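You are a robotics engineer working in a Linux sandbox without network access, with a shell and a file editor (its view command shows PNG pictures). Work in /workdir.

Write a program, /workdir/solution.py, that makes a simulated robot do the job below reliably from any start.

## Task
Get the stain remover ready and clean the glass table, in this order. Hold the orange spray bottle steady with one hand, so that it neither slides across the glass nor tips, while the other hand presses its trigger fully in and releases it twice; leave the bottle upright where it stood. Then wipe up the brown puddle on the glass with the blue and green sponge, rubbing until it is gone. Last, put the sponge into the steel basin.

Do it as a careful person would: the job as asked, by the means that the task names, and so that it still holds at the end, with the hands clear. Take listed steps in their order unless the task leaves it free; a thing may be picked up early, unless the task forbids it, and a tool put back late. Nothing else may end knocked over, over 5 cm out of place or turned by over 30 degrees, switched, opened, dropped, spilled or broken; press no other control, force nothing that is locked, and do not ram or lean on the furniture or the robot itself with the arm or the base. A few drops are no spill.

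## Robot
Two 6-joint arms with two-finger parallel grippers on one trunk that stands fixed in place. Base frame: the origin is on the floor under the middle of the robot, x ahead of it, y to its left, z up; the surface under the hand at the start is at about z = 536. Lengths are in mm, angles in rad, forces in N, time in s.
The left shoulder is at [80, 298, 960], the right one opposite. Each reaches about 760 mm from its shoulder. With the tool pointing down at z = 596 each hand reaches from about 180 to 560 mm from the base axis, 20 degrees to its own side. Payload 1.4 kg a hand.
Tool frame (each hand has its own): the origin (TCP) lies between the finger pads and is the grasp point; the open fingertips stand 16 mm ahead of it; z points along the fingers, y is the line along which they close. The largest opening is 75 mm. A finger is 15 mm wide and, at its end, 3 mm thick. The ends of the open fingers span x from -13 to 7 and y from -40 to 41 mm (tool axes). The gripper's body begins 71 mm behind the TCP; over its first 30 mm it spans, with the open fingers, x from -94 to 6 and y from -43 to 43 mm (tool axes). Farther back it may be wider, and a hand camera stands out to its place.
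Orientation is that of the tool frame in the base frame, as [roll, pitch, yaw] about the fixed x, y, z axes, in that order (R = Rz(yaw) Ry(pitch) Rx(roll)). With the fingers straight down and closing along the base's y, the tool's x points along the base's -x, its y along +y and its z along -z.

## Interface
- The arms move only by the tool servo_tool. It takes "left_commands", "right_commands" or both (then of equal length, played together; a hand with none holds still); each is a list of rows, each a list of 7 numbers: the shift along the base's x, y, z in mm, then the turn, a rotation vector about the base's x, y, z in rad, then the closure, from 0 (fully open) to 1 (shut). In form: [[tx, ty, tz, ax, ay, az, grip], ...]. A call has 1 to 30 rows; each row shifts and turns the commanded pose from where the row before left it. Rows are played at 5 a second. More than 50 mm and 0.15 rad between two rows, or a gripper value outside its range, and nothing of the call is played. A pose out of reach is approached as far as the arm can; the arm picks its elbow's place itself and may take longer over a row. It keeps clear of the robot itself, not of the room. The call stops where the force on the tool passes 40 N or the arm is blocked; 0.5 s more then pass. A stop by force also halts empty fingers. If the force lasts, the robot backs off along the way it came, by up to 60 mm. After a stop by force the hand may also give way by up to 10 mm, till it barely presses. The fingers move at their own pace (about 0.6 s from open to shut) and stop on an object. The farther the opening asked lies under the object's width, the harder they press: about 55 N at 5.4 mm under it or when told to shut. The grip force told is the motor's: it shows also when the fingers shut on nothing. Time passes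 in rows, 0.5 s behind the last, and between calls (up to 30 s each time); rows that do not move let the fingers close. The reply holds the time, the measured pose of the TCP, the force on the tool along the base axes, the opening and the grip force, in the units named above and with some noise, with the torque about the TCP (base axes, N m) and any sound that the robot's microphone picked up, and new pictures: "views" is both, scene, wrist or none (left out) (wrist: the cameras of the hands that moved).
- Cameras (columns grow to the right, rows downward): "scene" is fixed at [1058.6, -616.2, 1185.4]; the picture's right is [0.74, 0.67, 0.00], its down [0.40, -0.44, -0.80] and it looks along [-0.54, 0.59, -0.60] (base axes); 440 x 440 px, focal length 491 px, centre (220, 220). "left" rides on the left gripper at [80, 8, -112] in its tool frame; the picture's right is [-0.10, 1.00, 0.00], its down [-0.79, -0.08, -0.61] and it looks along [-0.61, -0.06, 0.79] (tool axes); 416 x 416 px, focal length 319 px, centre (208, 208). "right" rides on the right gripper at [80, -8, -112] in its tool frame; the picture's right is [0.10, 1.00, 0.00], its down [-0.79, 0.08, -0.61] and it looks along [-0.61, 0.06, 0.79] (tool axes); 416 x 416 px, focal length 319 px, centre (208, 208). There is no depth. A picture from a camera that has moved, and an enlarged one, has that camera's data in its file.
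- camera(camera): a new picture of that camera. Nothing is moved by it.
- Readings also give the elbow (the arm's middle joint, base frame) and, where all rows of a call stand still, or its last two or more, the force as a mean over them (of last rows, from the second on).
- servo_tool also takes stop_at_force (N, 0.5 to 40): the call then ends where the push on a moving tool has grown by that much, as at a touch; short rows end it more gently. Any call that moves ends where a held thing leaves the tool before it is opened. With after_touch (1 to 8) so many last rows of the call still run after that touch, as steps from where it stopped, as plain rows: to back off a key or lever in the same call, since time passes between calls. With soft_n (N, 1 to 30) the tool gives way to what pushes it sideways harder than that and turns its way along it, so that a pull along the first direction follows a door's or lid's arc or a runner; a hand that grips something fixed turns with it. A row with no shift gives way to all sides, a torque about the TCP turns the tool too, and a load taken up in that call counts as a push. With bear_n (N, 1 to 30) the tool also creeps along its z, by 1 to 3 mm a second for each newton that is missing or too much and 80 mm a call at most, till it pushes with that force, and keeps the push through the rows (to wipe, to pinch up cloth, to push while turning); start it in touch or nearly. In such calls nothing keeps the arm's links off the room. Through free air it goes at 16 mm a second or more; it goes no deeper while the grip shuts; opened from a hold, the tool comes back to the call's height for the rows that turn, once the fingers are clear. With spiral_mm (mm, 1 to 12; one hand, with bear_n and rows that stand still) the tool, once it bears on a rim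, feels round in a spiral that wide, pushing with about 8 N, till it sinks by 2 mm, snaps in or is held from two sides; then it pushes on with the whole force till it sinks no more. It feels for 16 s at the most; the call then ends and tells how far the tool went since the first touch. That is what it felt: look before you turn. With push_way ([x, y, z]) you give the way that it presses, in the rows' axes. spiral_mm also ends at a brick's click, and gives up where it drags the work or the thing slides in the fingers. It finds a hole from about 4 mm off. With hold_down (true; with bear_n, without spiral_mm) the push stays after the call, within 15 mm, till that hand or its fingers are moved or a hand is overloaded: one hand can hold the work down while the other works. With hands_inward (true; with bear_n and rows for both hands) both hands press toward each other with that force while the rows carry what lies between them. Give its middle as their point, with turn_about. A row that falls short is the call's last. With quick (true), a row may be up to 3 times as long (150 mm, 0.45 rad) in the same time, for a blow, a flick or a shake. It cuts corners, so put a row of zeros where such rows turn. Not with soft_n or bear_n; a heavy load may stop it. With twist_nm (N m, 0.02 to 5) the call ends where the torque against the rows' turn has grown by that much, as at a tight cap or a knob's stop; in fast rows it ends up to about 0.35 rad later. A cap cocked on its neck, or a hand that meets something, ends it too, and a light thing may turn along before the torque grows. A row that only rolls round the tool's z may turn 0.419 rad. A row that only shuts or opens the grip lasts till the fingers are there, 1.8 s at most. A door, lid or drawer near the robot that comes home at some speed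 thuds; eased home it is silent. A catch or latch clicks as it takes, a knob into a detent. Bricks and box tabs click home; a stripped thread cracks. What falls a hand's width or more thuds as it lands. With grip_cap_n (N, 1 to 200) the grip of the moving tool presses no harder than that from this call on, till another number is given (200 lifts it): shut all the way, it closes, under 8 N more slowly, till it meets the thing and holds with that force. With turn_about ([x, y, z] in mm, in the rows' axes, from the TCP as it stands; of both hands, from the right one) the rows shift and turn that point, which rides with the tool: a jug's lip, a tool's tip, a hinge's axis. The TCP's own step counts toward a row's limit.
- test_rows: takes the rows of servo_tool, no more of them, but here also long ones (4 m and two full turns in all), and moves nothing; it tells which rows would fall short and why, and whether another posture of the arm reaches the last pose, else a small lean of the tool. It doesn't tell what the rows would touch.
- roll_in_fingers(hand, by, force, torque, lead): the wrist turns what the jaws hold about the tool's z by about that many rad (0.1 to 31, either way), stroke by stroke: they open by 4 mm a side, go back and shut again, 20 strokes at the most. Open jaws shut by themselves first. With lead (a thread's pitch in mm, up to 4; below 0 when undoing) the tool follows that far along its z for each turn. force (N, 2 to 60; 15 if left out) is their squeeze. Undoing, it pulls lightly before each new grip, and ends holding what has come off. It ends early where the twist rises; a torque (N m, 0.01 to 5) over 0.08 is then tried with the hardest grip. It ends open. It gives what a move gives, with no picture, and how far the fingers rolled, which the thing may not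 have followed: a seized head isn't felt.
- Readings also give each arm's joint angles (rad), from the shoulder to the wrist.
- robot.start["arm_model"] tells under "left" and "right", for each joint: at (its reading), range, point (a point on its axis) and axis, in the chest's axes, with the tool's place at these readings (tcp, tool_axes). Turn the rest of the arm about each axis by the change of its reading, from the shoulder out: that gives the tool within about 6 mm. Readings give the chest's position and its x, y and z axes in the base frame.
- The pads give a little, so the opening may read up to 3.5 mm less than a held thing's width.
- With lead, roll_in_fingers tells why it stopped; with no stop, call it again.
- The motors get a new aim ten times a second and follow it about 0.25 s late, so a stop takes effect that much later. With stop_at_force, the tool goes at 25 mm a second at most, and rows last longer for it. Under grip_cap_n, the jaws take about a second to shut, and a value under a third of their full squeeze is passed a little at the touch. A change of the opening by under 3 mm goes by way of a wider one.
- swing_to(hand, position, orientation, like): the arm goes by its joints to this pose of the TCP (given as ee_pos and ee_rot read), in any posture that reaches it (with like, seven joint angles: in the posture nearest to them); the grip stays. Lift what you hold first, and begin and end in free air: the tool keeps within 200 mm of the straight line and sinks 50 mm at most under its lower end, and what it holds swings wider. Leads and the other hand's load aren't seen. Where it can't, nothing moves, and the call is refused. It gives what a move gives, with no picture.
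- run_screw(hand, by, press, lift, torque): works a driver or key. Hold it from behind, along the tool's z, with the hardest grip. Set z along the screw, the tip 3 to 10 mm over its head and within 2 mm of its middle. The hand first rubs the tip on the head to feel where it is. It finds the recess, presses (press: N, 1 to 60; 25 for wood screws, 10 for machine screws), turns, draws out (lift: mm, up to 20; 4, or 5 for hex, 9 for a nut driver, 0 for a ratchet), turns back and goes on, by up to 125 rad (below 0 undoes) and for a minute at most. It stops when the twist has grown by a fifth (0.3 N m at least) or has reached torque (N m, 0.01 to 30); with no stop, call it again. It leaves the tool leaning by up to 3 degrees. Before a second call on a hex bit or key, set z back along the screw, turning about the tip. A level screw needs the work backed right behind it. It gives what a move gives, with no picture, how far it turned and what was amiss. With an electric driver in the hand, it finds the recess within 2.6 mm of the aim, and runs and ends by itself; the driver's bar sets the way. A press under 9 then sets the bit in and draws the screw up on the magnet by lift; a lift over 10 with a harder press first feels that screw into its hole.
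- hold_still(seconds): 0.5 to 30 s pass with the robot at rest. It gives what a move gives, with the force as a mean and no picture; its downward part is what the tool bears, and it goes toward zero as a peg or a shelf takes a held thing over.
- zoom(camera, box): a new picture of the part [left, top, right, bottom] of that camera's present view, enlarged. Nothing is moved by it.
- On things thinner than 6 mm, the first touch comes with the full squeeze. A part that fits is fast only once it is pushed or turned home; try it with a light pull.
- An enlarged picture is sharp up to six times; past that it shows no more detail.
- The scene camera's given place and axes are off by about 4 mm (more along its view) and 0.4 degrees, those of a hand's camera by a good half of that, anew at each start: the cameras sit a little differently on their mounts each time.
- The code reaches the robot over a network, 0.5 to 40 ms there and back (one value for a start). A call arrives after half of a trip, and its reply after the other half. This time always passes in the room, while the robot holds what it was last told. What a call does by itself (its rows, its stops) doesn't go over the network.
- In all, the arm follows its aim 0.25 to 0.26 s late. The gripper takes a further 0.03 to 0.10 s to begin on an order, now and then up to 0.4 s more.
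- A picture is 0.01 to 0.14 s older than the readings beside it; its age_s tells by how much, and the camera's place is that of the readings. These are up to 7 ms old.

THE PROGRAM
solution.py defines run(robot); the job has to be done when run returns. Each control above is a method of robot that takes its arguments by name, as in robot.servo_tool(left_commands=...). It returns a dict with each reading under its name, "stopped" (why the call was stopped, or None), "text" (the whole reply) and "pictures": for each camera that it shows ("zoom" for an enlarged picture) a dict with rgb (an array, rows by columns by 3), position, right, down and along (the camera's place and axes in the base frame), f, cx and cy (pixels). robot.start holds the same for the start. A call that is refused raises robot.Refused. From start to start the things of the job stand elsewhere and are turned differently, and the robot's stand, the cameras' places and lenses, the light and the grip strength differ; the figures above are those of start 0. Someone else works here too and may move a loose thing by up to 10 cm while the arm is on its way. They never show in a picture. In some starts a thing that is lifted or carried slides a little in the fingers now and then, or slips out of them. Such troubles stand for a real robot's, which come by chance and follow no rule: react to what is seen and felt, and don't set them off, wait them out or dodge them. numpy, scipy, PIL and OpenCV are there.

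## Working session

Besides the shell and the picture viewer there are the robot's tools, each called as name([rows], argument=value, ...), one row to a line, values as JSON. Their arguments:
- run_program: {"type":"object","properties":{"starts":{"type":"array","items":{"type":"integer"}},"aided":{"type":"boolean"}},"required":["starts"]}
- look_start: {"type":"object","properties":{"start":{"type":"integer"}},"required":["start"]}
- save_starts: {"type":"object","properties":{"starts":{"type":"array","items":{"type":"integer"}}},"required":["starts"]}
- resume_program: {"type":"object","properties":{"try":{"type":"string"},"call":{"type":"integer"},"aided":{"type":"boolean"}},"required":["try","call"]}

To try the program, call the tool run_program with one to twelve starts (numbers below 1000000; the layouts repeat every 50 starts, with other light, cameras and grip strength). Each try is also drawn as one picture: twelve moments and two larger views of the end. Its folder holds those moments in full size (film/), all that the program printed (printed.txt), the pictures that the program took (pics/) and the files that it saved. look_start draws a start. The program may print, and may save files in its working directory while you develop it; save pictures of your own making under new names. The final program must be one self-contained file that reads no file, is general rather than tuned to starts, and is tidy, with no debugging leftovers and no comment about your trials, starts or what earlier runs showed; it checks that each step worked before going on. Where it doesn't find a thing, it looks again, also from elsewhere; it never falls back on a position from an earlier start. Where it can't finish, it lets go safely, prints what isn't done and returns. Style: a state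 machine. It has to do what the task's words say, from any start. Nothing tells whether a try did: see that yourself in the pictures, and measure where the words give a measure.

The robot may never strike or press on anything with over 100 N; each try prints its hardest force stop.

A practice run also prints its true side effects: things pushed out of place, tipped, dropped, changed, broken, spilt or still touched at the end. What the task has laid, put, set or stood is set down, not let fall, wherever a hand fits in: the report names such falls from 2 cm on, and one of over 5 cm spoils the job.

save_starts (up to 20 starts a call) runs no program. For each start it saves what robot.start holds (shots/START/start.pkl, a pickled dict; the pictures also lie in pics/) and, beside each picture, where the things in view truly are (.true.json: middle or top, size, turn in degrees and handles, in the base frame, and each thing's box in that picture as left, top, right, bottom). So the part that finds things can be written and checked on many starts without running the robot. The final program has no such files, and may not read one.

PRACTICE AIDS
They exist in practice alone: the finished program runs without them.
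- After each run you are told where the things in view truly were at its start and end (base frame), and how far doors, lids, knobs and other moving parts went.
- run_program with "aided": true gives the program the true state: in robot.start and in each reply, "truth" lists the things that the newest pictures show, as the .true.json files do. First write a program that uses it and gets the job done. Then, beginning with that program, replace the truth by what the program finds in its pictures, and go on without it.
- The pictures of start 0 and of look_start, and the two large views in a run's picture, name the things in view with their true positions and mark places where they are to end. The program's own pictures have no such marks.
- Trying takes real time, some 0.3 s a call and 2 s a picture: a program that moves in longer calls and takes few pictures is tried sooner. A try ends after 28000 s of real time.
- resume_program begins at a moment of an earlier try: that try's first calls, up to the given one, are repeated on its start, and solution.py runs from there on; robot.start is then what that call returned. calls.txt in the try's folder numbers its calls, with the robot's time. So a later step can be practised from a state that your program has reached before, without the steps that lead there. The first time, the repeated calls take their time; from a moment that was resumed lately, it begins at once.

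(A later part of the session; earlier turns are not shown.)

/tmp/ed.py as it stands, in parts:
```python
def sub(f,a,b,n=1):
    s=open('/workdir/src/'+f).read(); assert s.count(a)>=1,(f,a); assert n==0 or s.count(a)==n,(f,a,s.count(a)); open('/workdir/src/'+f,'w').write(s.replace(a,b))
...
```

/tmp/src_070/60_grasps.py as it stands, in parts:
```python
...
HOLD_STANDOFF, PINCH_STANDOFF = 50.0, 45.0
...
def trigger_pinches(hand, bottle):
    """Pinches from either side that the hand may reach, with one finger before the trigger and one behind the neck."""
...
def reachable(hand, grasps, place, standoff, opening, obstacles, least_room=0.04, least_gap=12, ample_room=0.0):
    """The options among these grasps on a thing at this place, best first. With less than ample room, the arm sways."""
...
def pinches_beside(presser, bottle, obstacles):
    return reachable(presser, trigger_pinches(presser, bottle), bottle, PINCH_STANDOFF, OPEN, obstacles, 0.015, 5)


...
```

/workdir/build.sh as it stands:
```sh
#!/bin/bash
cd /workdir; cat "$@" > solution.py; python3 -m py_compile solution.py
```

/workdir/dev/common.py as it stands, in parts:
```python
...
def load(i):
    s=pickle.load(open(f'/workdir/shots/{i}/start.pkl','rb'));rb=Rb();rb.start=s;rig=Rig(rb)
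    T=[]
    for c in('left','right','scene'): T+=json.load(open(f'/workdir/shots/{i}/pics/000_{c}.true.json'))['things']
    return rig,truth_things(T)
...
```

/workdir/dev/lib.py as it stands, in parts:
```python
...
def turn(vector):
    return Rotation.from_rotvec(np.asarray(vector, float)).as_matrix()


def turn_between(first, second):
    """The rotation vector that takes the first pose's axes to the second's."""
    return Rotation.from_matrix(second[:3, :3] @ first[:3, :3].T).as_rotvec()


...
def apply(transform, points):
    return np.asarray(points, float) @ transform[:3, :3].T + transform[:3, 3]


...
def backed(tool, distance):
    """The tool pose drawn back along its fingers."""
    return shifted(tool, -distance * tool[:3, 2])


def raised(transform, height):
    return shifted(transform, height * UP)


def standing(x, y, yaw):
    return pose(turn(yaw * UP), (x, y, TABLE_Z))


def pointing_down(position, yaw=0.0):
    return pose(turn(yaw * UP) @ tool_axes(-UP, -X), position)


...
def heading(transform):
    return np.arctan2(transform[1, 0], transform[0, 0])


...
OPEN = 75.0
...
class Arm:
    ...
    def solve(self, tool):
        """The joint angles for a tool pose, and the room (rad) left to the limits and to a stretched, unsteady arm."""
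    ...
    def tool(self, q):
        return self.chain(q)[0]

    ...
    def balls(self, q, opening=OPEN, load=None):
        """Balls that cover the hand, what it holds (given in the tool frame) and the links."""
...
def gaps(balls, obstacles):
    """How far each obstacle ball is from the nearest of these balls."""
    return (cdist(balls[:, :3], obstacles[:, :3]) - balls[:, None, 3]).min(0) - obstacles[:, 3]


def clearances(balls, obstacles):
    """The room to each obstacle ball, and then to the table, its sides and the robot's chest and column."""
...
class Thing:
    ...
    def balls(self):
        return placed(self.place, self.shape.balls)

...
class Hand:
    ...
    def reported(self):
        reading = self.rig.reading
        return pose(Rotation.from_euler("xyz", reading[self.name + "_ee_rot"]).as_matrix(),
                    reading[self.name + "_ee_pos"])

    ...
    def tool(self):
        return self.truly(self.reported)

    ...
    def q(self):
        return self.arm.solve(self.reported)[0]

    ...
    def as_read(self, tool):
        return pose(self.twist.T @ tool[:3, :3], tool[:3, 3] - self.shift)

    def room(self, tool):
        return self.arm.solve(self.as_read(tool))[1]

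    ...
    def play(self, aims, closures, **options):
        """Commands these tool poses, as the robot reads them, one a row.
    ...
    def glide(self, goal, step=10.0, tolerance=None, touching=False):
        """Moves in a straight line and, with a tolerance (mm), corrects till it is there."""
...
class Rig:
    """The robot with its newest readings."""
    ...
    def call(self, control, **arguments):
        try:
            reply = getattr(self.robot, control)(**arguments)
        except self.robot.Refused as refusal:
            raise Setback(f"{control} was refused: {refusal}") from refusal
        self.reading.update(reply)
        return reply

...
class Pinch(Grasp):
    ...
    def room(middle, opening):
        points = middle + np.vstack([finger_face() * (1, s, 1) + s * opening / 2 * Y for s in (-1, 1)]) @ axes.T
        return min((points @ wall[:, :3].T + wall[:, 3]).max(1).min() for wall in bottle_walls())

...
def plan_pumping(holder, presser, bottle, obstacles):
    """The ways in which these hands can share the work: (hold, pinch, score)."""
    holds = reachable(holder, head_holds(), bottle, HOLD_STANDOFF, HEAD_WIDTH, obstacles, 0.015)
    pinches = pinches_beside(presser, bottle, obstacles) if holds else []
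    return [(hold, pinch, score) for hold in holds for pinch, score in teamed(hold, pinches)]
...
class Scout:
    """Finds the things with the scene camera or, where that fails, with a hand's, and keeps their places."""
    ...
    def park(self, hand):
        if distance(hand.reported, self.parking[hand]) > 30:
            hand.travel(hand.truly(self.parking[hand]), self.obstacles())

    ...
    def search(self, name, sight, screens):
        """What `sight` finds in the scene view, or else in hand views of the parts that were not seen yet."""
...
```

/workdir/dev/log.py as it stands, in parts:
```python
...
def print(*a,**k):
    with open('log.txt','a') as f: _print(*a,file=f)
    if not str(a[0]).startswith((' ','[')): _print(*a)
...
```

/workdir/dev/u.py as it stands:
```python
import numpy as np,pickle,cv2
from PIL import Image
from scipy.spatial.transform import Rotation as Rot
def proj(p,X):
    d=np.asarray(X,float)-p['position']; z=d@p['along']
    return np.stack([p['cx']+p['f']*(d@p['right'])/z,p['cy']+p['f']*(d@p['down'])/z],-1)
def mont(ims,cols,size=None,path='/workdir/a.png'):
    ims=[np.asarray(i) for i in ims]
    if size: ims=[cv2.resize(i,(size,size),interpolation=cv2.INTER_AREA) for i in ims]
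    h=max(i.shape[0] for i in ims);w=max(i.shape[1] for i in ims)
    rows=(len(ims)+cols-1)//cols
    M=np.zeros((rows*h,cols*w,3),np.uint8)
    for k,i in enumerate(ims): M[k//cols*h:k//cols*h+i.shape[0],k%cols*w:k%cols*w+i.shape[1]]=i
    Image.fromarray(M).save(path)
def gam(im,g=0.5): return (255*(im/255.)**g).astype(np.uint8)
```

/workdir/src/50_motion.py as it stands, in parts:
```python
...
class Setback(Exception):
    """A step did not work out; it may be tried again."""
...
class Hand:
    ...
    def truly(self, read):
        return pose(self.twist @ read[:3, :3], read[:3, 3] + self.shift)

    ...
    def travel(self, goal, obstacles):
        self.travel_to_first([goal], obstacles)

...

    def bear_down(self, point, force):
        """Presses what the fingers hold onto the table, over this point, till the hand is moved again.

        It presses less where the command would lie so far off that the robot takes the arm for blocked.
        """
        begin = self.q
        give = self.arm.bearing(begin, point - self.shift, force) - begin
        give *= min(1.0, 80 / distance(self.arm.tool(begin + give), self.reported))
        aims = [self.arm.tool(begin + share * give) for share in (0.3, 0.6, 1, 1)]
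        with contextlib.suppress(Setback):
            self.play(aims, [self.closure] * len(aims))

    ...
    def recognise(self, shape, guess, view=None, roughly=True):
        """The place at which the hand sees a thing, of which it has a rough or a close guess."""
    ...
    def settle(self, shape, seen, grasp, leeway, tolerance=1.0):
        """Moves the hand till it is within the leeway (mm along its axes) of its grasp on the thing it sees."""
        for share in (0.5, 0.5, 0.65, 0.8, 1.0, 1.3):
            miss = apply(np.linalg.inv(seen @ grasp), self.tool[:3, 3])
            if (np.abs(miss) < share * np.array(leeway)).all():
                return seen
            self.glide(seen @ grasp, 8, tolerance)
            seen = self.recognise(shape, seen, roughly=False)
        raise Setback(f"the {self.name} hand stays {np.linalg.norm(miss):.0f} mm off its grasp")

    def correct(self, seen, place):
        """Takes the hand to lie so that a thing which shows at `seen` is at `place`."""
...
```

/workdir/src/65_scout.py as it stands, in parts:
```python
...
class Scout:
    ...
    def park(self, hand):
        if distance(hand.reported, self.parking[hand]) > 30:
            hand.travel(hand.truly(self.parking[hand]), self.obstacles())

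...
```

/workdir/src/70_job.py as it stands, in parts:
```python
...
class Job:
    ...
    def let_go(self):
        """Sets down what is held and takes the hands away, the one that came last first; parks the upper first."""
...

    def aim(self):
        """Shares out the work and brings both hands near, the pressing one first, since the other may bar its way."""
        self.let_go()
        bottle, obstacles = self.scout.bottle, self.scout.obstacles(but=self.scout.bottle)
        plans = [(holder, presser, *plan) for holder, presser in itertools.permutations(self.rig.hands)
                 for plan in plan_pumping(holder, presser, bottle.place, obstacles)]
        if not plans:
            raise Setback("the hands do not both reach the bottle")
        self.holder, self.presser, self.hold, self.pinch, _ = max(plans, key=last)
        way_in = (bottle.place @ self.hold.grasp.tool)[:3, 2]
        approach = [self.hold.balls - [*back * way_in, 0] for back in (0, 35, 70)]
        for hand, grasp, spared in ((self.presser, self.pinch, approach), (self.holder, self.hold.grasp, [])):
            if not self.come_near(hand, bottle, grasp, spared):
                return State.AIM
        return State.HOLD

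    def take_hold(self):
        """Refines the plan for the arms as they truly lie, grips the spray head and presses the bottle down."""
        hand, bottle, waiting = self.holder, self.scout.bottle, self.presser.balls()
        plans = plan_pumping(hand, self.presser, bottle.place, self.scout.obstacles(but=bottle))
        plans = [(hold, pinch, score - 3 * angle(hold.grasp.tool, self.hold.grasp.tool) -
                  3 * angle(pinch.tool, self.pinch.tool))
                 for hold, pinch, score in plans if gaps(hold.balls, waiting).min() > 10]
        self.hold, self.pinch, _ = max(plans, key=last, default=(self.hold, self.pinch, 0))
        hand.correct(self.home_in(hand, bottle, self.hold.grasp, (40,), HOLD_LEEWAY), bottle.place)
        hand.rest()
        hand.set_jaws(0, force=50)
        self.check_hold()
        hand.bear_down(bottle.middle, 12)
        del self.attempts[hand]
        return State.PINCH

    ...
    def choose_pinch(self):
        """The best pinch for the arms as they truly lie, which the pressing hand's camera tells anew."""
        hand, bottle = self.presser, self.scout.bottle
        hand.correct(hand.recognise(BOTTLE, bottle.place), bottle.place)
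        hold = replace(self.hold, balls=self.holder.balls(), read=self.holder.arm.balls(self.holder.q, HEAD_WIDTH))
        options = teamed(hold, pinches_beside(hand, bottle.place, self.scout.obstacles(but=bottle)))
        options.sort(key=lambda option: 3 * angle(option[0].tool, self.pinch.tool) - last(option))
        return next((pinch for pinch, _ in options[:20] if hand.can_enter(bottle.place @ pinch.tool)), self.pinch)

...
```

```bash
cd /workdir/dev; cat > tchoice.py <<'E'
from common import *
import sys
def desc(p):
    a=p.across*(1,-np.sign(p.tool[1,2]),1);z=p.tool[:3,2]*(1,-np.sign(p.tool[1,2]),1)
    M=np.column_stack([a,-z,np.cross(a,-z)]);r,sl,sw=Rotation.from_matrix(M).as_euler('yxz',degrees=True);r,sw=-r,-sw
    m=-45/(p.merit+abs(r)/12+(sw/15)**2+abs(sl)/30)
    return (np.sign(p.tool[2,0]),sl,sw,r,m)
out=[]
for i in eval(sys.argv[1]):
  rig,T=load(i)
  if len(T)<3: continue
  for k in range(int(sys.argv[2])):
    rng=np.random.default_rng(100*i+k)
    for h in rig.hands: h.twist=np.eye(3);h.shift=np.zeros(3)
    obs=np.vstack([T['basin'].balls,T['sponge'].balls]);B=T['bottle'].place
    if k: B=standing(*(B[:2,3]+rng.normal(0,12,2)),rng.uniform(0,6.283))
    rows=[]
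    for a,b in itertools.permutations(rig.hands):
        for hold,pinch,s in sorted(plan_pumping(a,b,B,obs),key=last,reverse=True)[:1500]:
            t=B@pinch.tool;q,room=b.arm.solve(t);qo,ro=b.arm.solve(backed(t,45))
            rows.append((s,a.side if 0 else a.arm.side,room,ro,q[2],qo[2],gaps(hold.balls,b.arm.balls(q)).min(),*desc(pinch),a.room(B@hold.grasp.tool),hold.grasp.merit))
    out.append((i,k,B,np.array(rows)))
pickle.dump(out,open(sys.argv[3],'wb'))
E
(time python3 tchoice.py "range(15)" 8 /tmp/ch0.pkl) 2>&1 | tail -3 & python3 tchoice.py "range(15,30)" 8 /tmp/ch1.pkl; wait
cat > tchoice2.py <<'E'
import pickle,numpy as np
np.set_printoptions(precision=2,suppress=True,linewidth=200)
O=pickle.load(open('/tmp/ch0.pkl','rb'))+pickle.load(open('/tmp/ch1.pkl','rb'))
print(len(O),sum(len(o[3])==0 for o in O))
for i,k,B,R in O:
    if not len(R): print(i,k,B[:2,3],'none');continue
    a=R[R[:,0].argmax()]
    s=R[:,0]-80*np.maximum(0.06-R[:,2],0)-20*np.maximum(-0.03-R[:,3],0)
    b=R[s.argmax()]
    if (a!=b).any() or a[2]<.05 or a[0]<-16: print(i,k,B[:2,3].round(),round(np.degrees(np.arctan2(B[1,0],B[0,0]))),'\n   ',a,'\n   ',b if (a!=b).any() else '')
print(np.percentile([o[3][:,0].max() for o in O if len(o[3])],[0,2,5,10,25,50,90]))
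E
python3 tchoice2.py
```

```text
Still running in the background as job /tmp/bash_jobs.1000/07f14e96f55f (pid 20962).
```

```bash
cat /tmp/bash_jobs.1000/07f14e96f55f/stdout /tmp/bash_jobs.1000/07f14e96f55f/stderr
```

```text
real	11m37.700s
user	11m18.939s
sys	0m0.480s
240 0
0 4 [559. 162.] -9 
    [-11.94   1.     0.04   0.32   0.57   0.98  22.51  -1.     8.     0.    10.     4.49   0.63  -0.37] 
    [-12.32   1.     0.19   0.47   0.83   1.16  24.14  -1.     4.    -7.    20.     3.5    1.05  -0.5 ]
2 4 [605.  62.] -137 
    [-8.8  -1.    0.09 -0.07  1.64  1.85 15.83 -1.    4.    7.    0.    5.74  0.3  -1.43] 
    [-9.47 -1.    0.19  0.04  1.68  1.89 10.14 -1.    8.    7.   -0.    5.14  0.3  -1.43]
2 7 [600.  41.] -42 
    [-14.72   1.     0.07  -0.13   1.17   1.4   26.7   -1.    -8.    -7.    -0.     3.79   0.59  -0.63] 
    [-15.81   1.     0.12  -0.07   1.25   1.49  21.22  -1.    -4.    -7.     0.     2.91   0.59  -0.63]
5 4 [512. -45.] -146 
    [-8.4  -1.    0.07 -0.09  1.82  2.03 22.91 -1.    8.    7.   -0.    5.14  0.6  -0.3 ] 
    [-8.55 -1.    0.18  0.03  1.81  2.03 16.81 -1.   12.    7.    0.    4.32  0.6  -0.3 ]
6 1 [574.   5.] -119 
    [-6.41 -1.    0.13 -0.03  1.59  1.81 18.23 -1.    4.   14.   -0.    6.66  0.46 -0.57] 
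    [ -6.44  -1.     0.29   0.15   1.54   1.75  15.01  -1.     8.    21.   -10.     6.45   0.46  -0.57]
6 3 [553.   6.] 65 
    [-8.68 -1.    0.12 -0.04  1.74  1.96 16.28 -1.    8.   14.   -0.    5.6   0.84 -0.9 ] 
    [ -8.96  -1.     0.16   0.01   1.69   1.9   14.33  -1.     8.    21.   -10.     6.45   0.84  -0.9 ]
7 2 [502. -65.] -151 
    [-7.84 -1.    0.09 -0.06  1.79  2.   22.91 -1.    8.    7.   -0.    5.14  0.79 -0.3 ] 
    [-8.04 -1.    0.21  0.06  1.79  2.   16.81 -1.   12.    7.    0.    4.32  0.79 -0.3 ]
11 2 [504.  46.] -65 
    [-9.45  1.    0.05 -0.12  1.82  2.03 18.08 -1.    8.   14.   -0.    5.6   0.52 -0.57] 
    [-9.95  1.    0.14 -0.01  1.85  2.06 14.72 -1.   12.    7.    0.    4.32  0.52 -0.57]
12 0 [535.  32.] 69 
    [-11.57  -1.     0.03  -0.12   1.84   2.04  14.33  -1.     8.    21.   -10.     6.45   0.82  -0.9 ] 
    [-12.09  -1.     0.14  -0.01   1.87   2.08  12.59  -1.    12.    21.   -10.     4.96   0.82  -0.9 ]
17 5 [530.  17.] 63 
    [-10.44  -1.     0.03  -0.13   1.85   2.05  16.28  -1.     8.    14.    -0.     5.6    0.9   -0.9 ] 
    [-10.55  -1.     0.13   0.01   1.75   1.93  15.26  -1.     8.    28.   -10.     6.19   0.45  -0.5 ]
17 6 [536.  -9.] 129 
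    [-9.24  1.    0.04 -0.12  1.83  2.03 19.39 -1.    8.   14.   -0.    5.6   0.5  -0.43] 
    [-9.85  1.    0.14 -0.02  1.86  2.07 15.53 -1.   12.   14.   -0.    4.57  0.5  -0.43]
20 0 [593. 172.] -103 
    [-20.56  -1.     0.09  -0.07   1.94   2.14   7.43  -1.    12.     0.    10.     3.37   0.28  -3.23] 
    
20 2 [594. 157.] -123 
    [-15.11  -1.     0.05  -0.1    1.86   2.05  12.21  -1.     8.     0.    10.     4.49   0.64  -3.1 ] 
    
20 3 [589. 171.] -126 
    [-15.21  -1.     0.04  -0.1    1.88   2.06  12.21  -1.     8.     0.    10.     4.49   0.63  -3.1 ] 
    
20 4 [596. 181.] -30 
    [-13.86   1.     0.03   0.43   0.55   1.09  22.51  -1.     8.     0.    10.     4.49   0.3   -0.37] 
    [-15.25   1.     0.06   0.44   0.61   1.1   25.98  -1.     4.     0.    20.     4.12   0.7   -0.5 ]
20 6 [602. 161.] 109 
    [-18.71   1.     0.07   0.46   0.63   1.12  12.9   -1.    12.     0.    10.     3.37   0.16  -0.9 ] 
    
21 2 [ 400. -122.] -57 
    [-17.09   1.     0.04   0.26   2.19   2.27  29.49   1.    24.    35.    20.     4.62   0.38  -0.37] 
    
21 6 [ 421. -130.] -158 
    [-9.18 -1.    0.04 -0.12  1.85  2.06 22.91 -1.    8.    7.   -0.    5.14  1.07 -0.3 ] 
    [-9.36 -1.    0.15 -0.    1.85  2.06 16.81 -1.   12.    7.    0.    4.32  1.07 -0.3 ]
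22 4 [560.  98.] 81 
    [-12.43  -1.     0.05  -0.11   1.96   2.16  15.23  -1.    12.    14.    -0.     4.57   0.51  -1.17] 
    [-12.93   1.     0.22   0.34   0.86   1.09  18.1   -1.     8.     0.    10.     4.49   0.08  -0.9 ]
23 2 [523.  15.] 142 
    [-9.15  1.    0.03 -0.13  1.86  2.06 22.91 -1.    8.    7.   -0.    5.14  0.36 -0.3 ] 
    [-9.29  1.    0.14 -0.01  1.86  2.07 16.81 -1.   12.    7.    0.    4.32  0.36 -0.3 ]
24 1 [ 462. -113.] 53 
    [-7.7  -1.    0.11 -0.05  1.75  1.96 21.49 -1.    8.   14.   -0.    5.6   0.84 -0.5 ] 
    [-8.1  -1.    0.21  0.05  1.78  2.   18.46 -1.   12.   14.   -0.    4.57  0.84 -0.5 ]
24 4 [ 453. -128.] 60 
    [-7.8  -1.    0.12 -0.05  1.74  1.96 21.49 -1.    8.   14.   -0.    5.6   0.92 -0.5 ] 
    [-8.22 -1.    0.22  0.07  1.76  1.98 18.9  -1.   12.    7.    0.    4.32  0.92 -0.5 ]
25 0 [636.  35.] -49 
    [-19.35   1.     0.4    0.7    1.06   1.37   8.36  -1.    16.    14.   -10.     3.2    0.85  -1.17] 
    
25 3 [635.  40.] -31 
    [-17.53   1.     0.25   0.56   0.9    1.21  16.07  -1.    12.     7.    10.     3.28   0.39  -1.7 ] 
    
25 7 [648.  31.] 7 
    [-16.67  -1.     0.08   0.24   0.65   0.9   13.88  -1.     4.    -7.    20.     3.5    0.28  -1.63] 
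    
29 3 [584. -30.] -69 
    [-17.31   1.     0.25   0.09   1.75   1.98  16.07  -1.    12.     7.    10.     3.28   0.61  -1.7 ] 
    
29 7 [601. -30.] 144 
    [-16.73   1.     0.42   0.28   1.67   1.91   8.76  -1.    16.    14.   -10.     3.2    0.28  -0.57] 
    
[-20.56 -17.14 -15.11 -11.2   -8.38  -6.06  -3.33]
```

```bash
cd /workdir/dev; cat > t527.py <<'E'
from common import *
np.set_printoptions(precision=2)
exec(open('tchoice.py').read().split('out=[]')[0])
rig,T=load(27)
B=pickle.load(open('../runs/075_start527/see_015.pkl','rb'))['guess'];obs=np.vstack([T['basin'].balls,T['sponge'].balls])
print(B[:3,3],T['bottle'].place[:3,3],heading(B),heading(T['bottle'].place))
for name,L,R in (('none',((0,0,0),(0,0,0)),((0,0,0),(0,0,0))),('aim',((-16.3,1.4,-3.3),(.4,1,.8)),((-13.3,-9.8,2.8),(-.7,2.1,-1.3))),('pinch',((-16.3,1.4,-3.3),(.4,1,.8)),((-11.4,-8.1,-.8),(-1,2.5,-1.4))),('pinch2',((-16.3,1.4,-3.3),(.4,1,.8)),((-13.4,-13.6,2.4),(.9,1.1,-1.2)))):
    for h,(s,t) in zip(rig.hands,(L,R)): h.shift=np.array(s,float);h.twist=turn(np.radians(t))
    for a,b in itertools.permutations(rig.hands):
        P=sorted(plan_pumping(a,b,B,obs),key=last,reverse=True)
        if P:
            hold,pinch,s=P[0];t=B@pinch.tool;print(name,a.name,len(P),round(s,1),np.array(desc(pinch)),round(b.room(t),2),round(b.room(backed(t,45)),2),b.arm.solve(b.as_read(t))[0])
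        else: print(name,a.name,'none')
E
python3 t527.py
```

```text
[ 381.96 -104.13  536.  ] [399.89 -97.3  536.  ] -1.2025176308908043 -1.1868238913561444
none left 13 -15.9 [  1.    56.    35.   -10.     6.68] 0.16 -0.07 [0.35 1.5  0.79 1.36 1.25 0.33]
none right 35 -21.3 [ 1.   56.   -7.   10.    4.39] 0.34 0.39 [ 1.16  1.36  1.    0.67  2.16 -1.59]
aim left none
aim right 35 -21.4 [ 1.   56.   -7.   10.    4.39] 0.32 0.38 [ 1.14  1.36  0.99  0.64  2.16 -1.64]
pinch left none
pinch right 33 -21.3 [ 1.   56.   -7.   10.    4.39] 0.32 0.38 [ 1.14  1.36  0.99  0.64  2.16 -1.64]
pinch2 left none
pinch2 right 38 -21.3 [ 1.   56.   -7.   10.    4.39] 0.32 0.38 [ 1.14  1.36  0.99  0.64  2.16 -1.64]
```

```bash
cd /workdir/dev; cat > tpush.py <<'E'
import glob,re,numpy as np
out=[]
for f in sorted(glob.glob('/workdir/runs/0[67]*_start*/log.txt')):
    cur=None
    for l in open(f):
        if l.startswith('     home'): cur=[];kind='pinch' if '(' in l else None
        elif cur is not None and ' see ' in l:
            d=np.array(re.search(r' d\[(.*?)\]',l)[1].split(),float);cur.append(d);tint=l.split()[3]
        elif cur is not None and (l.startswith('     miss') or l.startswith('Setback')):
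            k=3 if kind else 2
            if len(cur)>k: out.append((np.linalg.norm(np.cumsum(cur[k:],0)[:,:2],axis=1).max(),kind or tint,f[14:-8],len(cur)-k,l[:7]))
            cur=None
print(len(out))
for o in sorted(out,reverse=True)[:14]: print(o)
E
python3 tpush.py
```

```text
Traceback (most recent call last):
  File "/workdir/dev/tpush.py", line 8, in <module>
    d=np.array(re.search(r' d\[(.*?)\]',l)[1].split(),float);cur.append(d);tint=l.split()[3]
               ~~~~~~~~~~~~~~~~~~~~~~~~~~~^^^
TypeError: 'NoneType' object is not subscriptable
```

```bash
cd /workdir/dev; sed -i "s/elif cur is not None and ' see ' in l:/elif cur is not None and '] see ' in l:/" tpush.py; python3 tpush.py
```

```text
315
(np.float64(34.35476677260377), 'blue-green', '070_start525', 1, 'Setback')
(np.float64(24.147256572952546), 'pinch', '075_start527', 6, 'Setback')
(np.float64(7.156116265125938), 'blue-green', '062_start171', 3, '     mi')
(np.float64(6.324555320336759), 'blue-green', '070_start521', 3, '     mi')
(np.float64(5.882176467941097), 'blue-green', '075_start521', 2, '     mi')
(np.float64(5.478138369920935), 'orange', '069_start413', 3, '     mi')
(np.float64(5.440588203494178), 'pinch', '064_start129', 3, '     mi')
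(np.float64(4.904079934095692), 'pinch', '066_start267', 4, '     mi')
(np.float64(4.825971404805461), 'orange', '066_start104', 4, '     mi')
(np.float64(4.39089968002003), 'orange', '066_start100', 3, '     mi')
(np.float64(3.801315561749643), 'blue-green', '075_start575', 2, '     mi')
(np.float64(3.716180835212409), 'pinch', '064_start103', 3, '     mi')
(np.float64(3.5999999999999996), 'pinch', '066_start107', 2, '     mi')
(np.float64(3.342154993413681), 'orange', '066_start112', 2, '     mi')
```

```bash
cd /workdir/dev; cat exp_sync.py; grep -l swing_to *.py ../src/* ; grep -l -i 'swing' ../runs/*/calls.txt | head
```

```text
def run(robot):
    np.set_printoptions(suppress=True,precision=1,linewidth=200)
    rig=Rig(robot);sc=Scout(rig)
    for h in rig.hands: sc.park(h)
    h=rig.left
    def st(tag,full=False):
        print(tag,'cmd',h.command[:3,3],'rep-cmd',(h.reported-h.command)[:3,3],np.degrees(turn_between(h.command,h.reported)),'stopped',rig.reading['stopped'])
        t=rig.reading['text']
        print('    ',[l for l in t.split('\n') if not re.match(r'(left|right)_|chest|time',l)] if not full else t)
    st('parked',True)
    print(list(rig.reading))
    r=robot.test_rows(left_commands=[[0,0,0,0,0,0,0]]);print(r.keys(),r['text'])
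    r=robot.test_rows(left_commands=[[600,0,0,0,0,0,0]]);print(r['text'])
    home=h.command
    def trip(tag,goal):
        for g,n in((goal,' out'),(home,' back')):
            try: h.play([g],[0])
            except Setback as s: print('SB',s)
            st(tag+n)
        off=h.reported[:3,3]-h.command[:3,3]
        if np.linalg.norm(off)>12 or angle(h.command,h.reported)>0.05:
            h.command=h.reported;h.play([home],[0]);st(tag+' resync')
    trip('far',shifted(home,(400,0,0)))
    trip('slightly far',shifted(home,(300,0,0)))
    trip('chest',shifted(home,(-220,0,0)))
    trip('other',shifted(home,(0,-620,0)))
    trip('roll',home@pose(turn(2.6*UP)))
    trip('up',shifted(home,(0,0,300)))
```

```bash
cd /workdir; cat > dev/exp_swing.py <<'E'


def run(robot):
    np.set_printoptions(suppress=True,precision=1,linewidth=200)
    rig=Rig(robot);sc=Scout(rig)
    for h in rig.hands: sc.park(h)
    h=rig.left
    def st(tag):
        print(tag,'t',rig.reading['time'],'cmd',h.command[:3,3],'rep',h.reported[:3,3],np.degrees(turn_between(h.command,h.reported)),'F',rig.reading['left_contact_force'],'open',h.opening,'stopped',rig.reading['stopped'])
        print('    ',[l for l in rig.reading['text'].split('\n') if not re.match(r'(left|right)_|chest|time',l)])
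    def sync():
        r=rig.reading
        try: rig.call('swing_to',hand='left',position=r['left_ee_pos'],orientation=r['left_ee_rot'],like=r['left_joint angles']);h.command=h.reported
        except Setback as s: print('SB',s)
    st('parked');sync();st('sync air');sync();st('sync air')
    h.glide(pointing_down((400,380,600)));st('low')
    h.play([raised(h.command,-35)],[0]);h.play([raised(h.command,-20)],[0]);h.play([raised(h.command,-15)],[0]);st('pressed')
    sync();st('sync contact')
    h.play([raised(h.command,40)],[0]);st('up 40')
    h.play([raised(h.command,60)],[0]);st('up 60')
E
./build.sh src/[0-9]* dev/exp_swing.py
```

```text
(no output)
```

run_program(starts=[27], aided=true)

```text
start 27: the program ran to its end; ended at 18 s after 14 calls; force stops 0; side effects: sponge was laid on the spill, not wiped over it; picture: runs/076_start27/film.png
truly, at the start (base frame, mm): small spray bottle middle [403.0, -105.0, 648.0], turned 112.0 degrees; small spray bottle trigger middle [414.0, -133.0, 716.0], turned to -0.0 degrees (shut 0.0, open 20.0); sponge middle [481.0, 198.0, 552.0]; steel basin middle [587.0, -387.0, 575.0], turned -136.0 degrees
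truly, at the end (base frame, mm): small spray bottle middle [403.0, -105.0, 648.0], turned 112.0 degrees; small spray bottle trigger middle [414.0, -133.0, 716.0], turned to -0.0 degrees (shut 0.0, open 20.0); sponge middle [481.0, 198.0, 552.0]; steel basin middle [587.0, -387.0, 575.0], turned -136.0 degrees
truly, parts that move: small spray bottle trigger turns from 0 (shut) to 20 (open) degrees: -0 at the start, -0 to -0 on the way, -0 at the end
parked t 4.4 cmd [329.3 331.2 901.1] rep [329.9 331.4 899.4] [0.3 0.4 0.2] F [3.4, -0.8, -0.2] open 74.9 stopped None
     ["right joints allow a turn about the tool's z of: [2.269, -1.92]"]
sync air t 5.1 cmd [329.7 331.4 899.3] rep [329.7 331.4 899.3] [0. 0. 0.] F [-0.1, -0.1, -0.5] open 74.9 stopped None
     []
sync air t 5.8 cmd [329.7 331.4 899.3] rep [329.7 331.4 899.3] [0. 0. 0.] F [0.0, -0.8, -0.5] open 74.9 stopped None
     []
low t 13.3 cmd [398.9 381.1 596.3] rep [399.4 380.7 600.1] [ 0.2 -0.2  0.2] F [-2.4, -2.1, 2.9] open 74.9 stopped None
     ["left joints allow a turn about the tool's z of: [1.92, -2.269]"]
pressed t 15.5 cmd [398.9 381.1 526.3] rep [400.1 381.1 550.4] [-0.2  2.   0.2] F [-5.4, -2.0, 17.7] open 74.6 stopped None
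     ["left joints allow a turn about the tool's z of: [1.92, -2.269]"]
sync contact t 16.3 cmd [399.2 380.7 552.7] rep [399.2 380.7 552.7] [0. 0. 0.] F [2.4, -0.1, -1.2] open 74.9 stopped None
     []
up 40 t 17.1 cmd [399.2 380.7 592.7] rep [398.3 380.  586.1] [ 0.  -0.1 -0. ] F [5.6, 0.9, -5.4] open 74.9 stopped None
     ["left joints allow a turn about the tool's z of: [1.92, -2.269]"]
up 60 t 18.0 cmd [399.2 380.7 652.7] rep [401.  379.7 647. ] [ 0.1 -0.4 -0.1] F [3.9, 1.0, -3.9] open 74.9 stopped None
     ["left joints allow a turn about the tool's z of: [1.92, -2.269]"]
```

```bash
cd /workdir; PYTHONPATH=/tmp python3 - <<'E'
from ed import sub
sub('50_motion.py','''    def bear_down(self, point, force):''','''    def renew_command(self):
        """Has the robot take the present pose as its command, which a touch may have left far off.

        Near the joints' ends or the rest of the robot this is left out, since it might choose another posture there.
        """
        reading, other = self.rig.reading, self.rig.other(self)
        q, room = self.arm.solve(self.reported)
        if room > 0.05 and clearances(self.arm.balls(q), other.arm.balls(other.q)).min() > 25:
            with contextlib.suppress(Setback):
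                self.rig.call("swing_to", hand=self.name, position=reading[self.name + "_ee_pos"],
                              orientation=reading[self.name + "_ee_rot"], like=reading[self.name + "_joint angles"])
                self.command = self.reported

    def bear_down(self, point, force):''')
sub('65_scout.py','''            hand.travel(hand.truly(self.parking[hand]), self.obstacles())''','''            hand.renew_command()
            hand.travel(hand.truly(self.parking[hand]), self.obstacles())''')
sub('50_motion.py','''        for share in (0.5, 0.5, 0.65, 0.8, 1.0, 1.3):
''','''        first = seen
        for share in (0.5, 0.5, 0.65, 0.8, 1.0, 1.3):
''')
sub('50_motion.py','''            seen = self.recognise(shape, seen, roughly=False)
        raise''','''            seen = self.recognise(shape, seen, roughly=False)
            if np.hypot(*(apply(seen, shape.middle) - apply(first, shape.middle))[:2]) > 8:
                raise Setback(f"the {self.name} hand pushes the {shape.tint} thing along")
        raise''')
sub('60_grasps.py','''    return reachable(presser, trigger_pinches(presser, bottle), bottle, PINCH_STANDOFF, OPEN, obstacles, 0.015, 5)''',
'''    return reachable(presser, trigger_pinches(presser, bottle), bottle, PINCH_STANDOFF, OPEN, obstacles,
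                     least_room=0.015, least_gap=5, ample_room=0.06)''')
sub('70_job.py','''    def aim(self):
        """Shares out the work and brings both hands near, the pressing one first, since the other may bar its way."""
        self.let_go()
        bottle, obstacles = self.scout.bottle, self.scout.obstacles(but=self.scout.bottle)
        plans = [(holder, presser, *plan) for holder, presser in itertools.permutations(self.rig.hands)
                 for plan in plan_pumping(holder, presser, bottle.place, obstacles)]
''','''    def plan_pumping(self, holder, presser):
        return plan_pumping(holder, presser, self.scout.bottle.place, self.scout.obstacles(but=self.scout.bottle))

    def check_roles(self, options):
        if not options and self.plan_pumping(self.presser, self.holder):
            raise Setback("the hands have to change roles")

    def aim(self):
        """Shares out the work and brings both hands near, the pressing one first, since the other may bar its way."""
        self.let_go()
        bottle = self.scout.bottle
        plans = [(*hands, *plan) for hands in itertools.permutations(self.rig.hands)
                 for plan in self.plan_pumping(*hands)]
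''')
sub('70_job.py','''        plans = plan_pumping(hand, self.presser, bottle.place, self.scout.obstacles(but=bottle))
''','''        plans = self.plan_pumping(hand, self.presser)
        self.check_roles(plans)
''')
sub('70_job.py','''        options.sort(key=lambda option: 3 * angle''','''        self.check_roles(options)
        options.sort(key=lambda option: 3 * angle''')
E
awk 'length>120' src/*; grep -n 'gap-\|gap[0-4]$' runs/0[67]*/log.txt | grep '(' | head; grep -h 'home.*(' runs/06[0-9]*/log.txt runs/07*/log.txt | sed 's/.*room//' | sort -n | head -8
```

```text
-0.00 gap5
0.00 gap6
0.02 gap14
0.02 gap17
0.03 gap12
0.04 gap13
0.04 gap17
0.04 gap8
```

```bash
cd /workdir; ./build.sh src/[0-9]* dev/log.py
```

```text
(no output)
```

run_program(starts=[527,524,525,727,720,721,722,724,725,729,712,700])

```text
start 527: the program ran to its end; ended at 519 s after 269 calls; force stops 0; side effects: none; picture: runs/077_start527/film.png
truly, at the start (base frame, mm): small spray bottle middle [403.0, -105.0, 648.0], turned 112.0 degrees; small spray bottle trigger middle [414.0, -133.0, 716.0], turned to -0.0 degrees (shut 0.0, open 20.0); sponge middle [481.0, 198.0, 552.0]; steel basin middle [587.0, -387.0, 575.0], turned -136.0 degrees
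truly, at the end (base frame, mm): small spray bottle middle [401.0, -104.0, 648.0], turned 111.0 degrees; small spray bottle trigger middle [412.0, -133.0, 716.0], turned to -0.0 degrees (shut 0.0, open 20.0); sponge middle [572.0, -377.0, 556.0]; steel basin middle [587.0, -387.0, 575.0], turned -136.0 degrees
truly, parts that move: small spray bottle trigger turns from 0 (shut) to 20 (open) degrees: -0 at the start, -0 to 20 on the way, -0 at the end
Setback while taking hold of the bottle: the hands have to change roles
Setback while reaching for the trigger: the left arm has no free route
Setback while reaching for the trigger: the left arm has no free route
The job is done.

start 524: the program ran to its end; ended at 324 s after 192 calls; force stops 0; side effects: none; picture: runs/077_start524/film.png
truly, at the start (base frame, mm): small spray bottle middle [449.0, -118.0, 648.0], turned -81.0 degrees; small spray bottle trigger middle [444.0, -88.0, 716.0], turned to -0.0 degrees (shut 0.0, open 20.0); sponge middle [540.0, 151.0, 552.0]; steel basin middle [659.0, -270.0, 575.0], turned -125.0 degrees
truly, at the end (base frame, mm): small spray bottle middle [448.0, -118.0, 648.0], turned -81.0 degrees; small spray bottle trigger middle [443.0, -88.0, 716.0], turned to -0.0 degrees (shut 0.0, open 20.0); sponge middle [665.0, -273.0, 556.0]; steel basin middle [659.0, -270.0, 575.0], turned -125.0 degrees
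truly, parts that move: small spray bottle trigger turns from 0 (shut) to 20 (open) degrees: -0 at the start, -0 to 20 on the way, -0 at the end
Setback while taking hold of the bottle: the right hand does not see the orange thing where it was
The job is done.

start 525: the program ran to its end; ended at 305 s after 177 calls; force stops 0; side effects: none; picture: runs/077_start525/film.png
truly, at the start (base frame, mm): small spray bottle middle [640.0, 29.0, 648.0], turned 131.0 degrees; small spray bottle trigger middle [660.0, 6.0, 716.0], turned to -0.0 degrees (shut 0.0, open 20.0); sponge middle [572.0, 240.0, 552.0]; steel basin middle [526.0, -212.0, 575.0], turned 99.0 degrees
truly, at the end (base frame, mm): small spray bottle middle [638.0, 29.0, 648.0], turned 129.0 degrees; small spray bottle trigger middle [658.0, 6.0, 716.0], turned to -0.0 degrees (shut 0.0, open 20.0); sponge middle [527.0, -218.0, 556.0]; steel basin middle [526.0, -212.0, 575.0], turned 99.0 degrees
truly, parts that move: small spray bottle trigger turns from 0 (shut) to 20 (open) degrees: -0 at the start, -0 to 20 on the way, -0 at the end
The job is done.

start 727: the program ran to its end; ended at 315 s after 169 calls; force stops 0; side effects: none; picture: runs/077_start727/film.png
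truly, at the start (base frame, mm): small spray bottle middle [403.0, -105.0, 648.0], turned 112.0 degrees; small spray bottle trigger middle [414.0, -133.0, 716.0], turned to -0.0 degrees (shut 0.0, open 20.0); sponge middle [481.0, 198.0, 552.0]; steel basin middle [587.0, -387.0, 575.0], turned -136.0 degrees
truly, at the end (base frame, mm): small spray bottle middle [403.0, -106.0, 648.0], turned 111.0 degrees; small spray bottle trigger middle [414.0, -135.0, 716.0], turned to -0.0 degrees (shut 0.0, open 20.0); sponge middle [578.0, -373.0, 556.0]; steel basin middle [587.0, -387.0, 575.0], turned -136.0 degrees
truly, parts that move: small spray bottle trigger turns from 0 (shut) to 20 (open) degrees: -0 at the start, -0 to 20 on the way, -0 at the end
The job is done.

start 720: the program ran to its end; ended at 300 s after 171 calls; force stops 0; side effects: none; picture: runs/077_start720/film.png
truly, at the start (base frame, mm): small spray bottle middle [591.0, 164.0, 648.0], turned 77.0 degrees; small spray bottle trigger middle [584.0, 135.0, 716.0], turned to -0.0 degrees (shut 0.0, open 20.0); sponge middle [546.0, 410.0, 552.0]; steel basin middle [518.0, -265.0, 575.0], turned 160.0 degrees
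truly, at the end (base frame, mm): small spray bottle middle [592.0, 163.0, 648.0], turned 78.0 degrees; small spray bottle trigger middle [585.0, 133.0, 716.0], turned to -0.0 degrees (shut 0.0, open 20.0); sponge middle [520.0, -254.0, 556.0]; steel basin middle [518.0, -265.0, 575.0], turned 160.0 degrees
truly, parts that move: small spray bottle trigger turns from 0 (shut) to 20 (open) degrees: -0 at the start, -0 to 20 on the way, -0 at the end
The job is done.

start 721: the program ran to its end; ended at 298 s after 181 calls; force stops 0; side effects: none; picture: runs/077_start721/film.png
truly, at the start (base frame, mm): small spray bottle middle [410.0, -121.0, 648.0], turned 152.0 degrees; small spray bottle trigger middle [437.0, -135.0, 716.0], turned to -0.0 degrees (shut 0.0, open 20.0); sponge middle [626.0, 228.0, 552.0]; steel basin middle [676.0, -208.0, 575.0], turned 2.0 degrees
truly, at the end (base frame, mm): small spray bottle middle [411.0, -119.0, 648.0], turned 153.0 degrees; small spray bottle trigger middle [438.0, -133.0, 716.0], turned to -0.0 degrees (shut 0.0, open 20.0); sponge middle [650.0, -224.0, 557.0]; steel basin middle [676.0, -208.0, 575.0], turned 2.0 degrees
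truly, parts that move: small spray bottle trigger turns from 0 (shut) to 20 (open) degrees: -0 at the start, -0 to 20 on the way, -0 at the end
The job is done.

start 722: the program ran to its end; ended at 338 s after 194 calls; force stops 0; side effects: none; picture: runs/077_start722/film.png
truly, at the start (base frame, mm): small spray bottle middle [562.0, 96.0, 648.0], turned 57.0 degrees; small spray bottle trigger middle [545.0, 71.0, 716.0], turned to -0.0 degrees (shut 0.0, open 20.0); sponge middle [455.0, 252.0, 552.0]; steel basin middle [535.0, -279.0, 575.0], turned 144.0 degrees
truly, at the end (base frame, mm): small spray bottle middle [560.0, 97.0, 648.0], turned 55.0 degrees; small spray bottle trigger middle [542.0, 72.0, 716.0], turned to -0.0 degrees (shut 0.0, open 20.0); sponge middle [530.0, -266.0, 556.0]; steel basin middle [535.0, -279.0, 575.0], turned 144.0 degrees
truly, parts that move: small spray bottle trigger turns from 0 (shut) to 20 (open) degrees: -0 at the start, -0 to 20 on the way, -0 at the end
Setback while taking hold of the bottle: the hands have to change roles
The job is done.

start 724: the program ran to its end; ended at 357 s after 208 calls; force stops 0; side effects: none; picture: runs/077_start724/film.png
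truly, at the start (base frame, mm): small spray bottle middle [449.0, -118.0, 648.0], turned -81.0 degrees; small spray bottle trigger middle [444.0, -88.0, 716.0], turned to -0.0 degrees (shut 0.0, open 20.0); sponge middle [540.0, 151.0, 552.0]; steel basin middle [659.0, -270.0, 575.0], turned -125.0 degrees
truly, at the end (base frame, mm): small spray bottle middle [446.0, -121.0, 648.0], turned -80.0 degrees; small spray bottle trigger middle [441.0, -91.0, 716.0], turned to -0.0 degrees (shut 0.0, open 20.0); sponge middle [652.0, -280.0, 556.0]; steel basin middle [659.0, -270.0, 575.0], turned -125.0 degrees
truly, parts that move: small spray bottle trigger turns from 0 (shut) to 20 (open) degrees: -0 at the start, -0 to 20 on the way, -0 at the end
Setback while taking hold of the bottle: the right hand does not see the orange thing where it was
The job is done.

start 725: the program ran to its end; ended at 320 s after 174 calls; force stops 0; side effects: none; picture: runs/077_start725/film.png
truly, at the start (base frame, mm): small spray bottle middle [641.0, 29.0, 648.0], turned 131.0 degrees; small spray bottle trigger middle [660.0, 6.0, 716.0], turned to -0.0 degrees (shut 0.0, open 20.0); sponge middle [572.0, 240.0, 552.0]; steel basin middle [526.0, -212.0, 575.0], turned 99.0 degrees
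truly, at the end (base frame, mm): small spray bottle middle [637.0, 24.0, 648.0], turned 130.0 degrees; small spray bottle trigger middle [657.0, 0.0, 716.0], turned to -0.0 degrees (shut 0.0, open 20.0); sponge middle [534.0, -217.0, 556.0]; steel basin middle [526.0, -212.0, 575.0], turned 99.0 degrees
truly, parts that move: small spray bottle trigger turns from 0 (shut) to 20 (open) degrees: -0 at the start, -0 to 20 on the way, -0 at the end
The job is done.

start 729: the program ran to its end; ended at 303 s after 172 calls; force stops 0; side effects: none; picture: runs/077_start729/film.png
truly, at the start (base frame, mm): small spray bottle middle [580.0, -32.0, 648.0], turned -27.0 degrees; sponge middle [506.0, 186.0, 552.0]; steel basin middle [465.0, -240.0, 575.0], turned 178.0 degrees
truly, at the end (base frame, mm): small spray bottle middle [580.0, -31.0, 648.0], turned -28.0 degrees; small spray bottle trigger middle [553.0, -16.0, 716.0], turned to -0.0 degrees (shut 0.0, open 20.0); sponge middle [456.0, -222.0, 556.0]; steel basin middle [465.0, -240.0, 575.0], turned 178.0 degrees
truly, parts that move: small spray bottle trigger turns from 0 (shut) to 20 (open) degrees: -0 at the start, -0 to 20 on the way, -0 at the end
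The job is done.

start 712: the program ran to its end; ended at 318 s after 182 calls; force stops 0; side effects: none; picture: runs/077_start712/film.png
truly, at the start (base frame, mm): small spray bottle middle [538.0, 40.0, 648.0], turned -111.0 degrees; small spray bottle trigger middle [548.0, 69.0, 716.0], turned to -0.0 degrees (shut 0.0, open 20.0); sponge middle [544.0, 285.0, 552.0]; steel basin middle [622.0, -297.0, 575.0], turned 121.0 degrees
truly, at the end (base frame, mm): small spray bottle middle [537.0, 40.0, 648.0], turned -111.0 degrees; small spray bottle trigger middle [548.0, 68.0, 716.0], turned to -0.0 degrees (shut 0.0, open 20.0); sponge middle [610.0, -290.0, 556.0]; steel basin middle [622.0, -297.0, 575.0], turned 121.0 degrees
truly, parts that move: small spray bottle trigger turns from 0 (shut) to 20 (open) degrees: -0 at the start, -0 to 20 on the way, -0 at the end
The job is done.

start 700: the program ran to its end; ended at 284 s after 177 calls; force stops 0; side effects: none; picture: runs/077_start700/film.png
truly, at the start (base frame, mm): small spray bottle middle [575.0, 165.0, 648.0], turned -177.0 degrees; small spray bottle trigger middle [605.0, 167.0, 716.0], turned to -0.0 degrees (shut 0.0, open 20.0); sponge middle [509.0, 298.0, 552.0]; steel basin middle [723.0, -215.0, 575.0], turned 119.0 degrees
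truly, at the end (base frame, mm): small spray bottle middle [574.0, 167.0, 648.0], turned -176.0 degrees; small spray bottle trigger middle [604.0, 169.0, 716.0], turned to -0.0 degrees (shut 0.0, open 20.0); sponge middle [698.0, -218.0, 556.0]; steel basin middle [723.0, -215.0, 575.0], turned 119.0 degrees
truly, parts that move: small spray bottle trigger turns from 0 (shut) to 20 (open) degrees: -0 at the start, -0 to 20 on the way, -0 at the end
The job is done.
```

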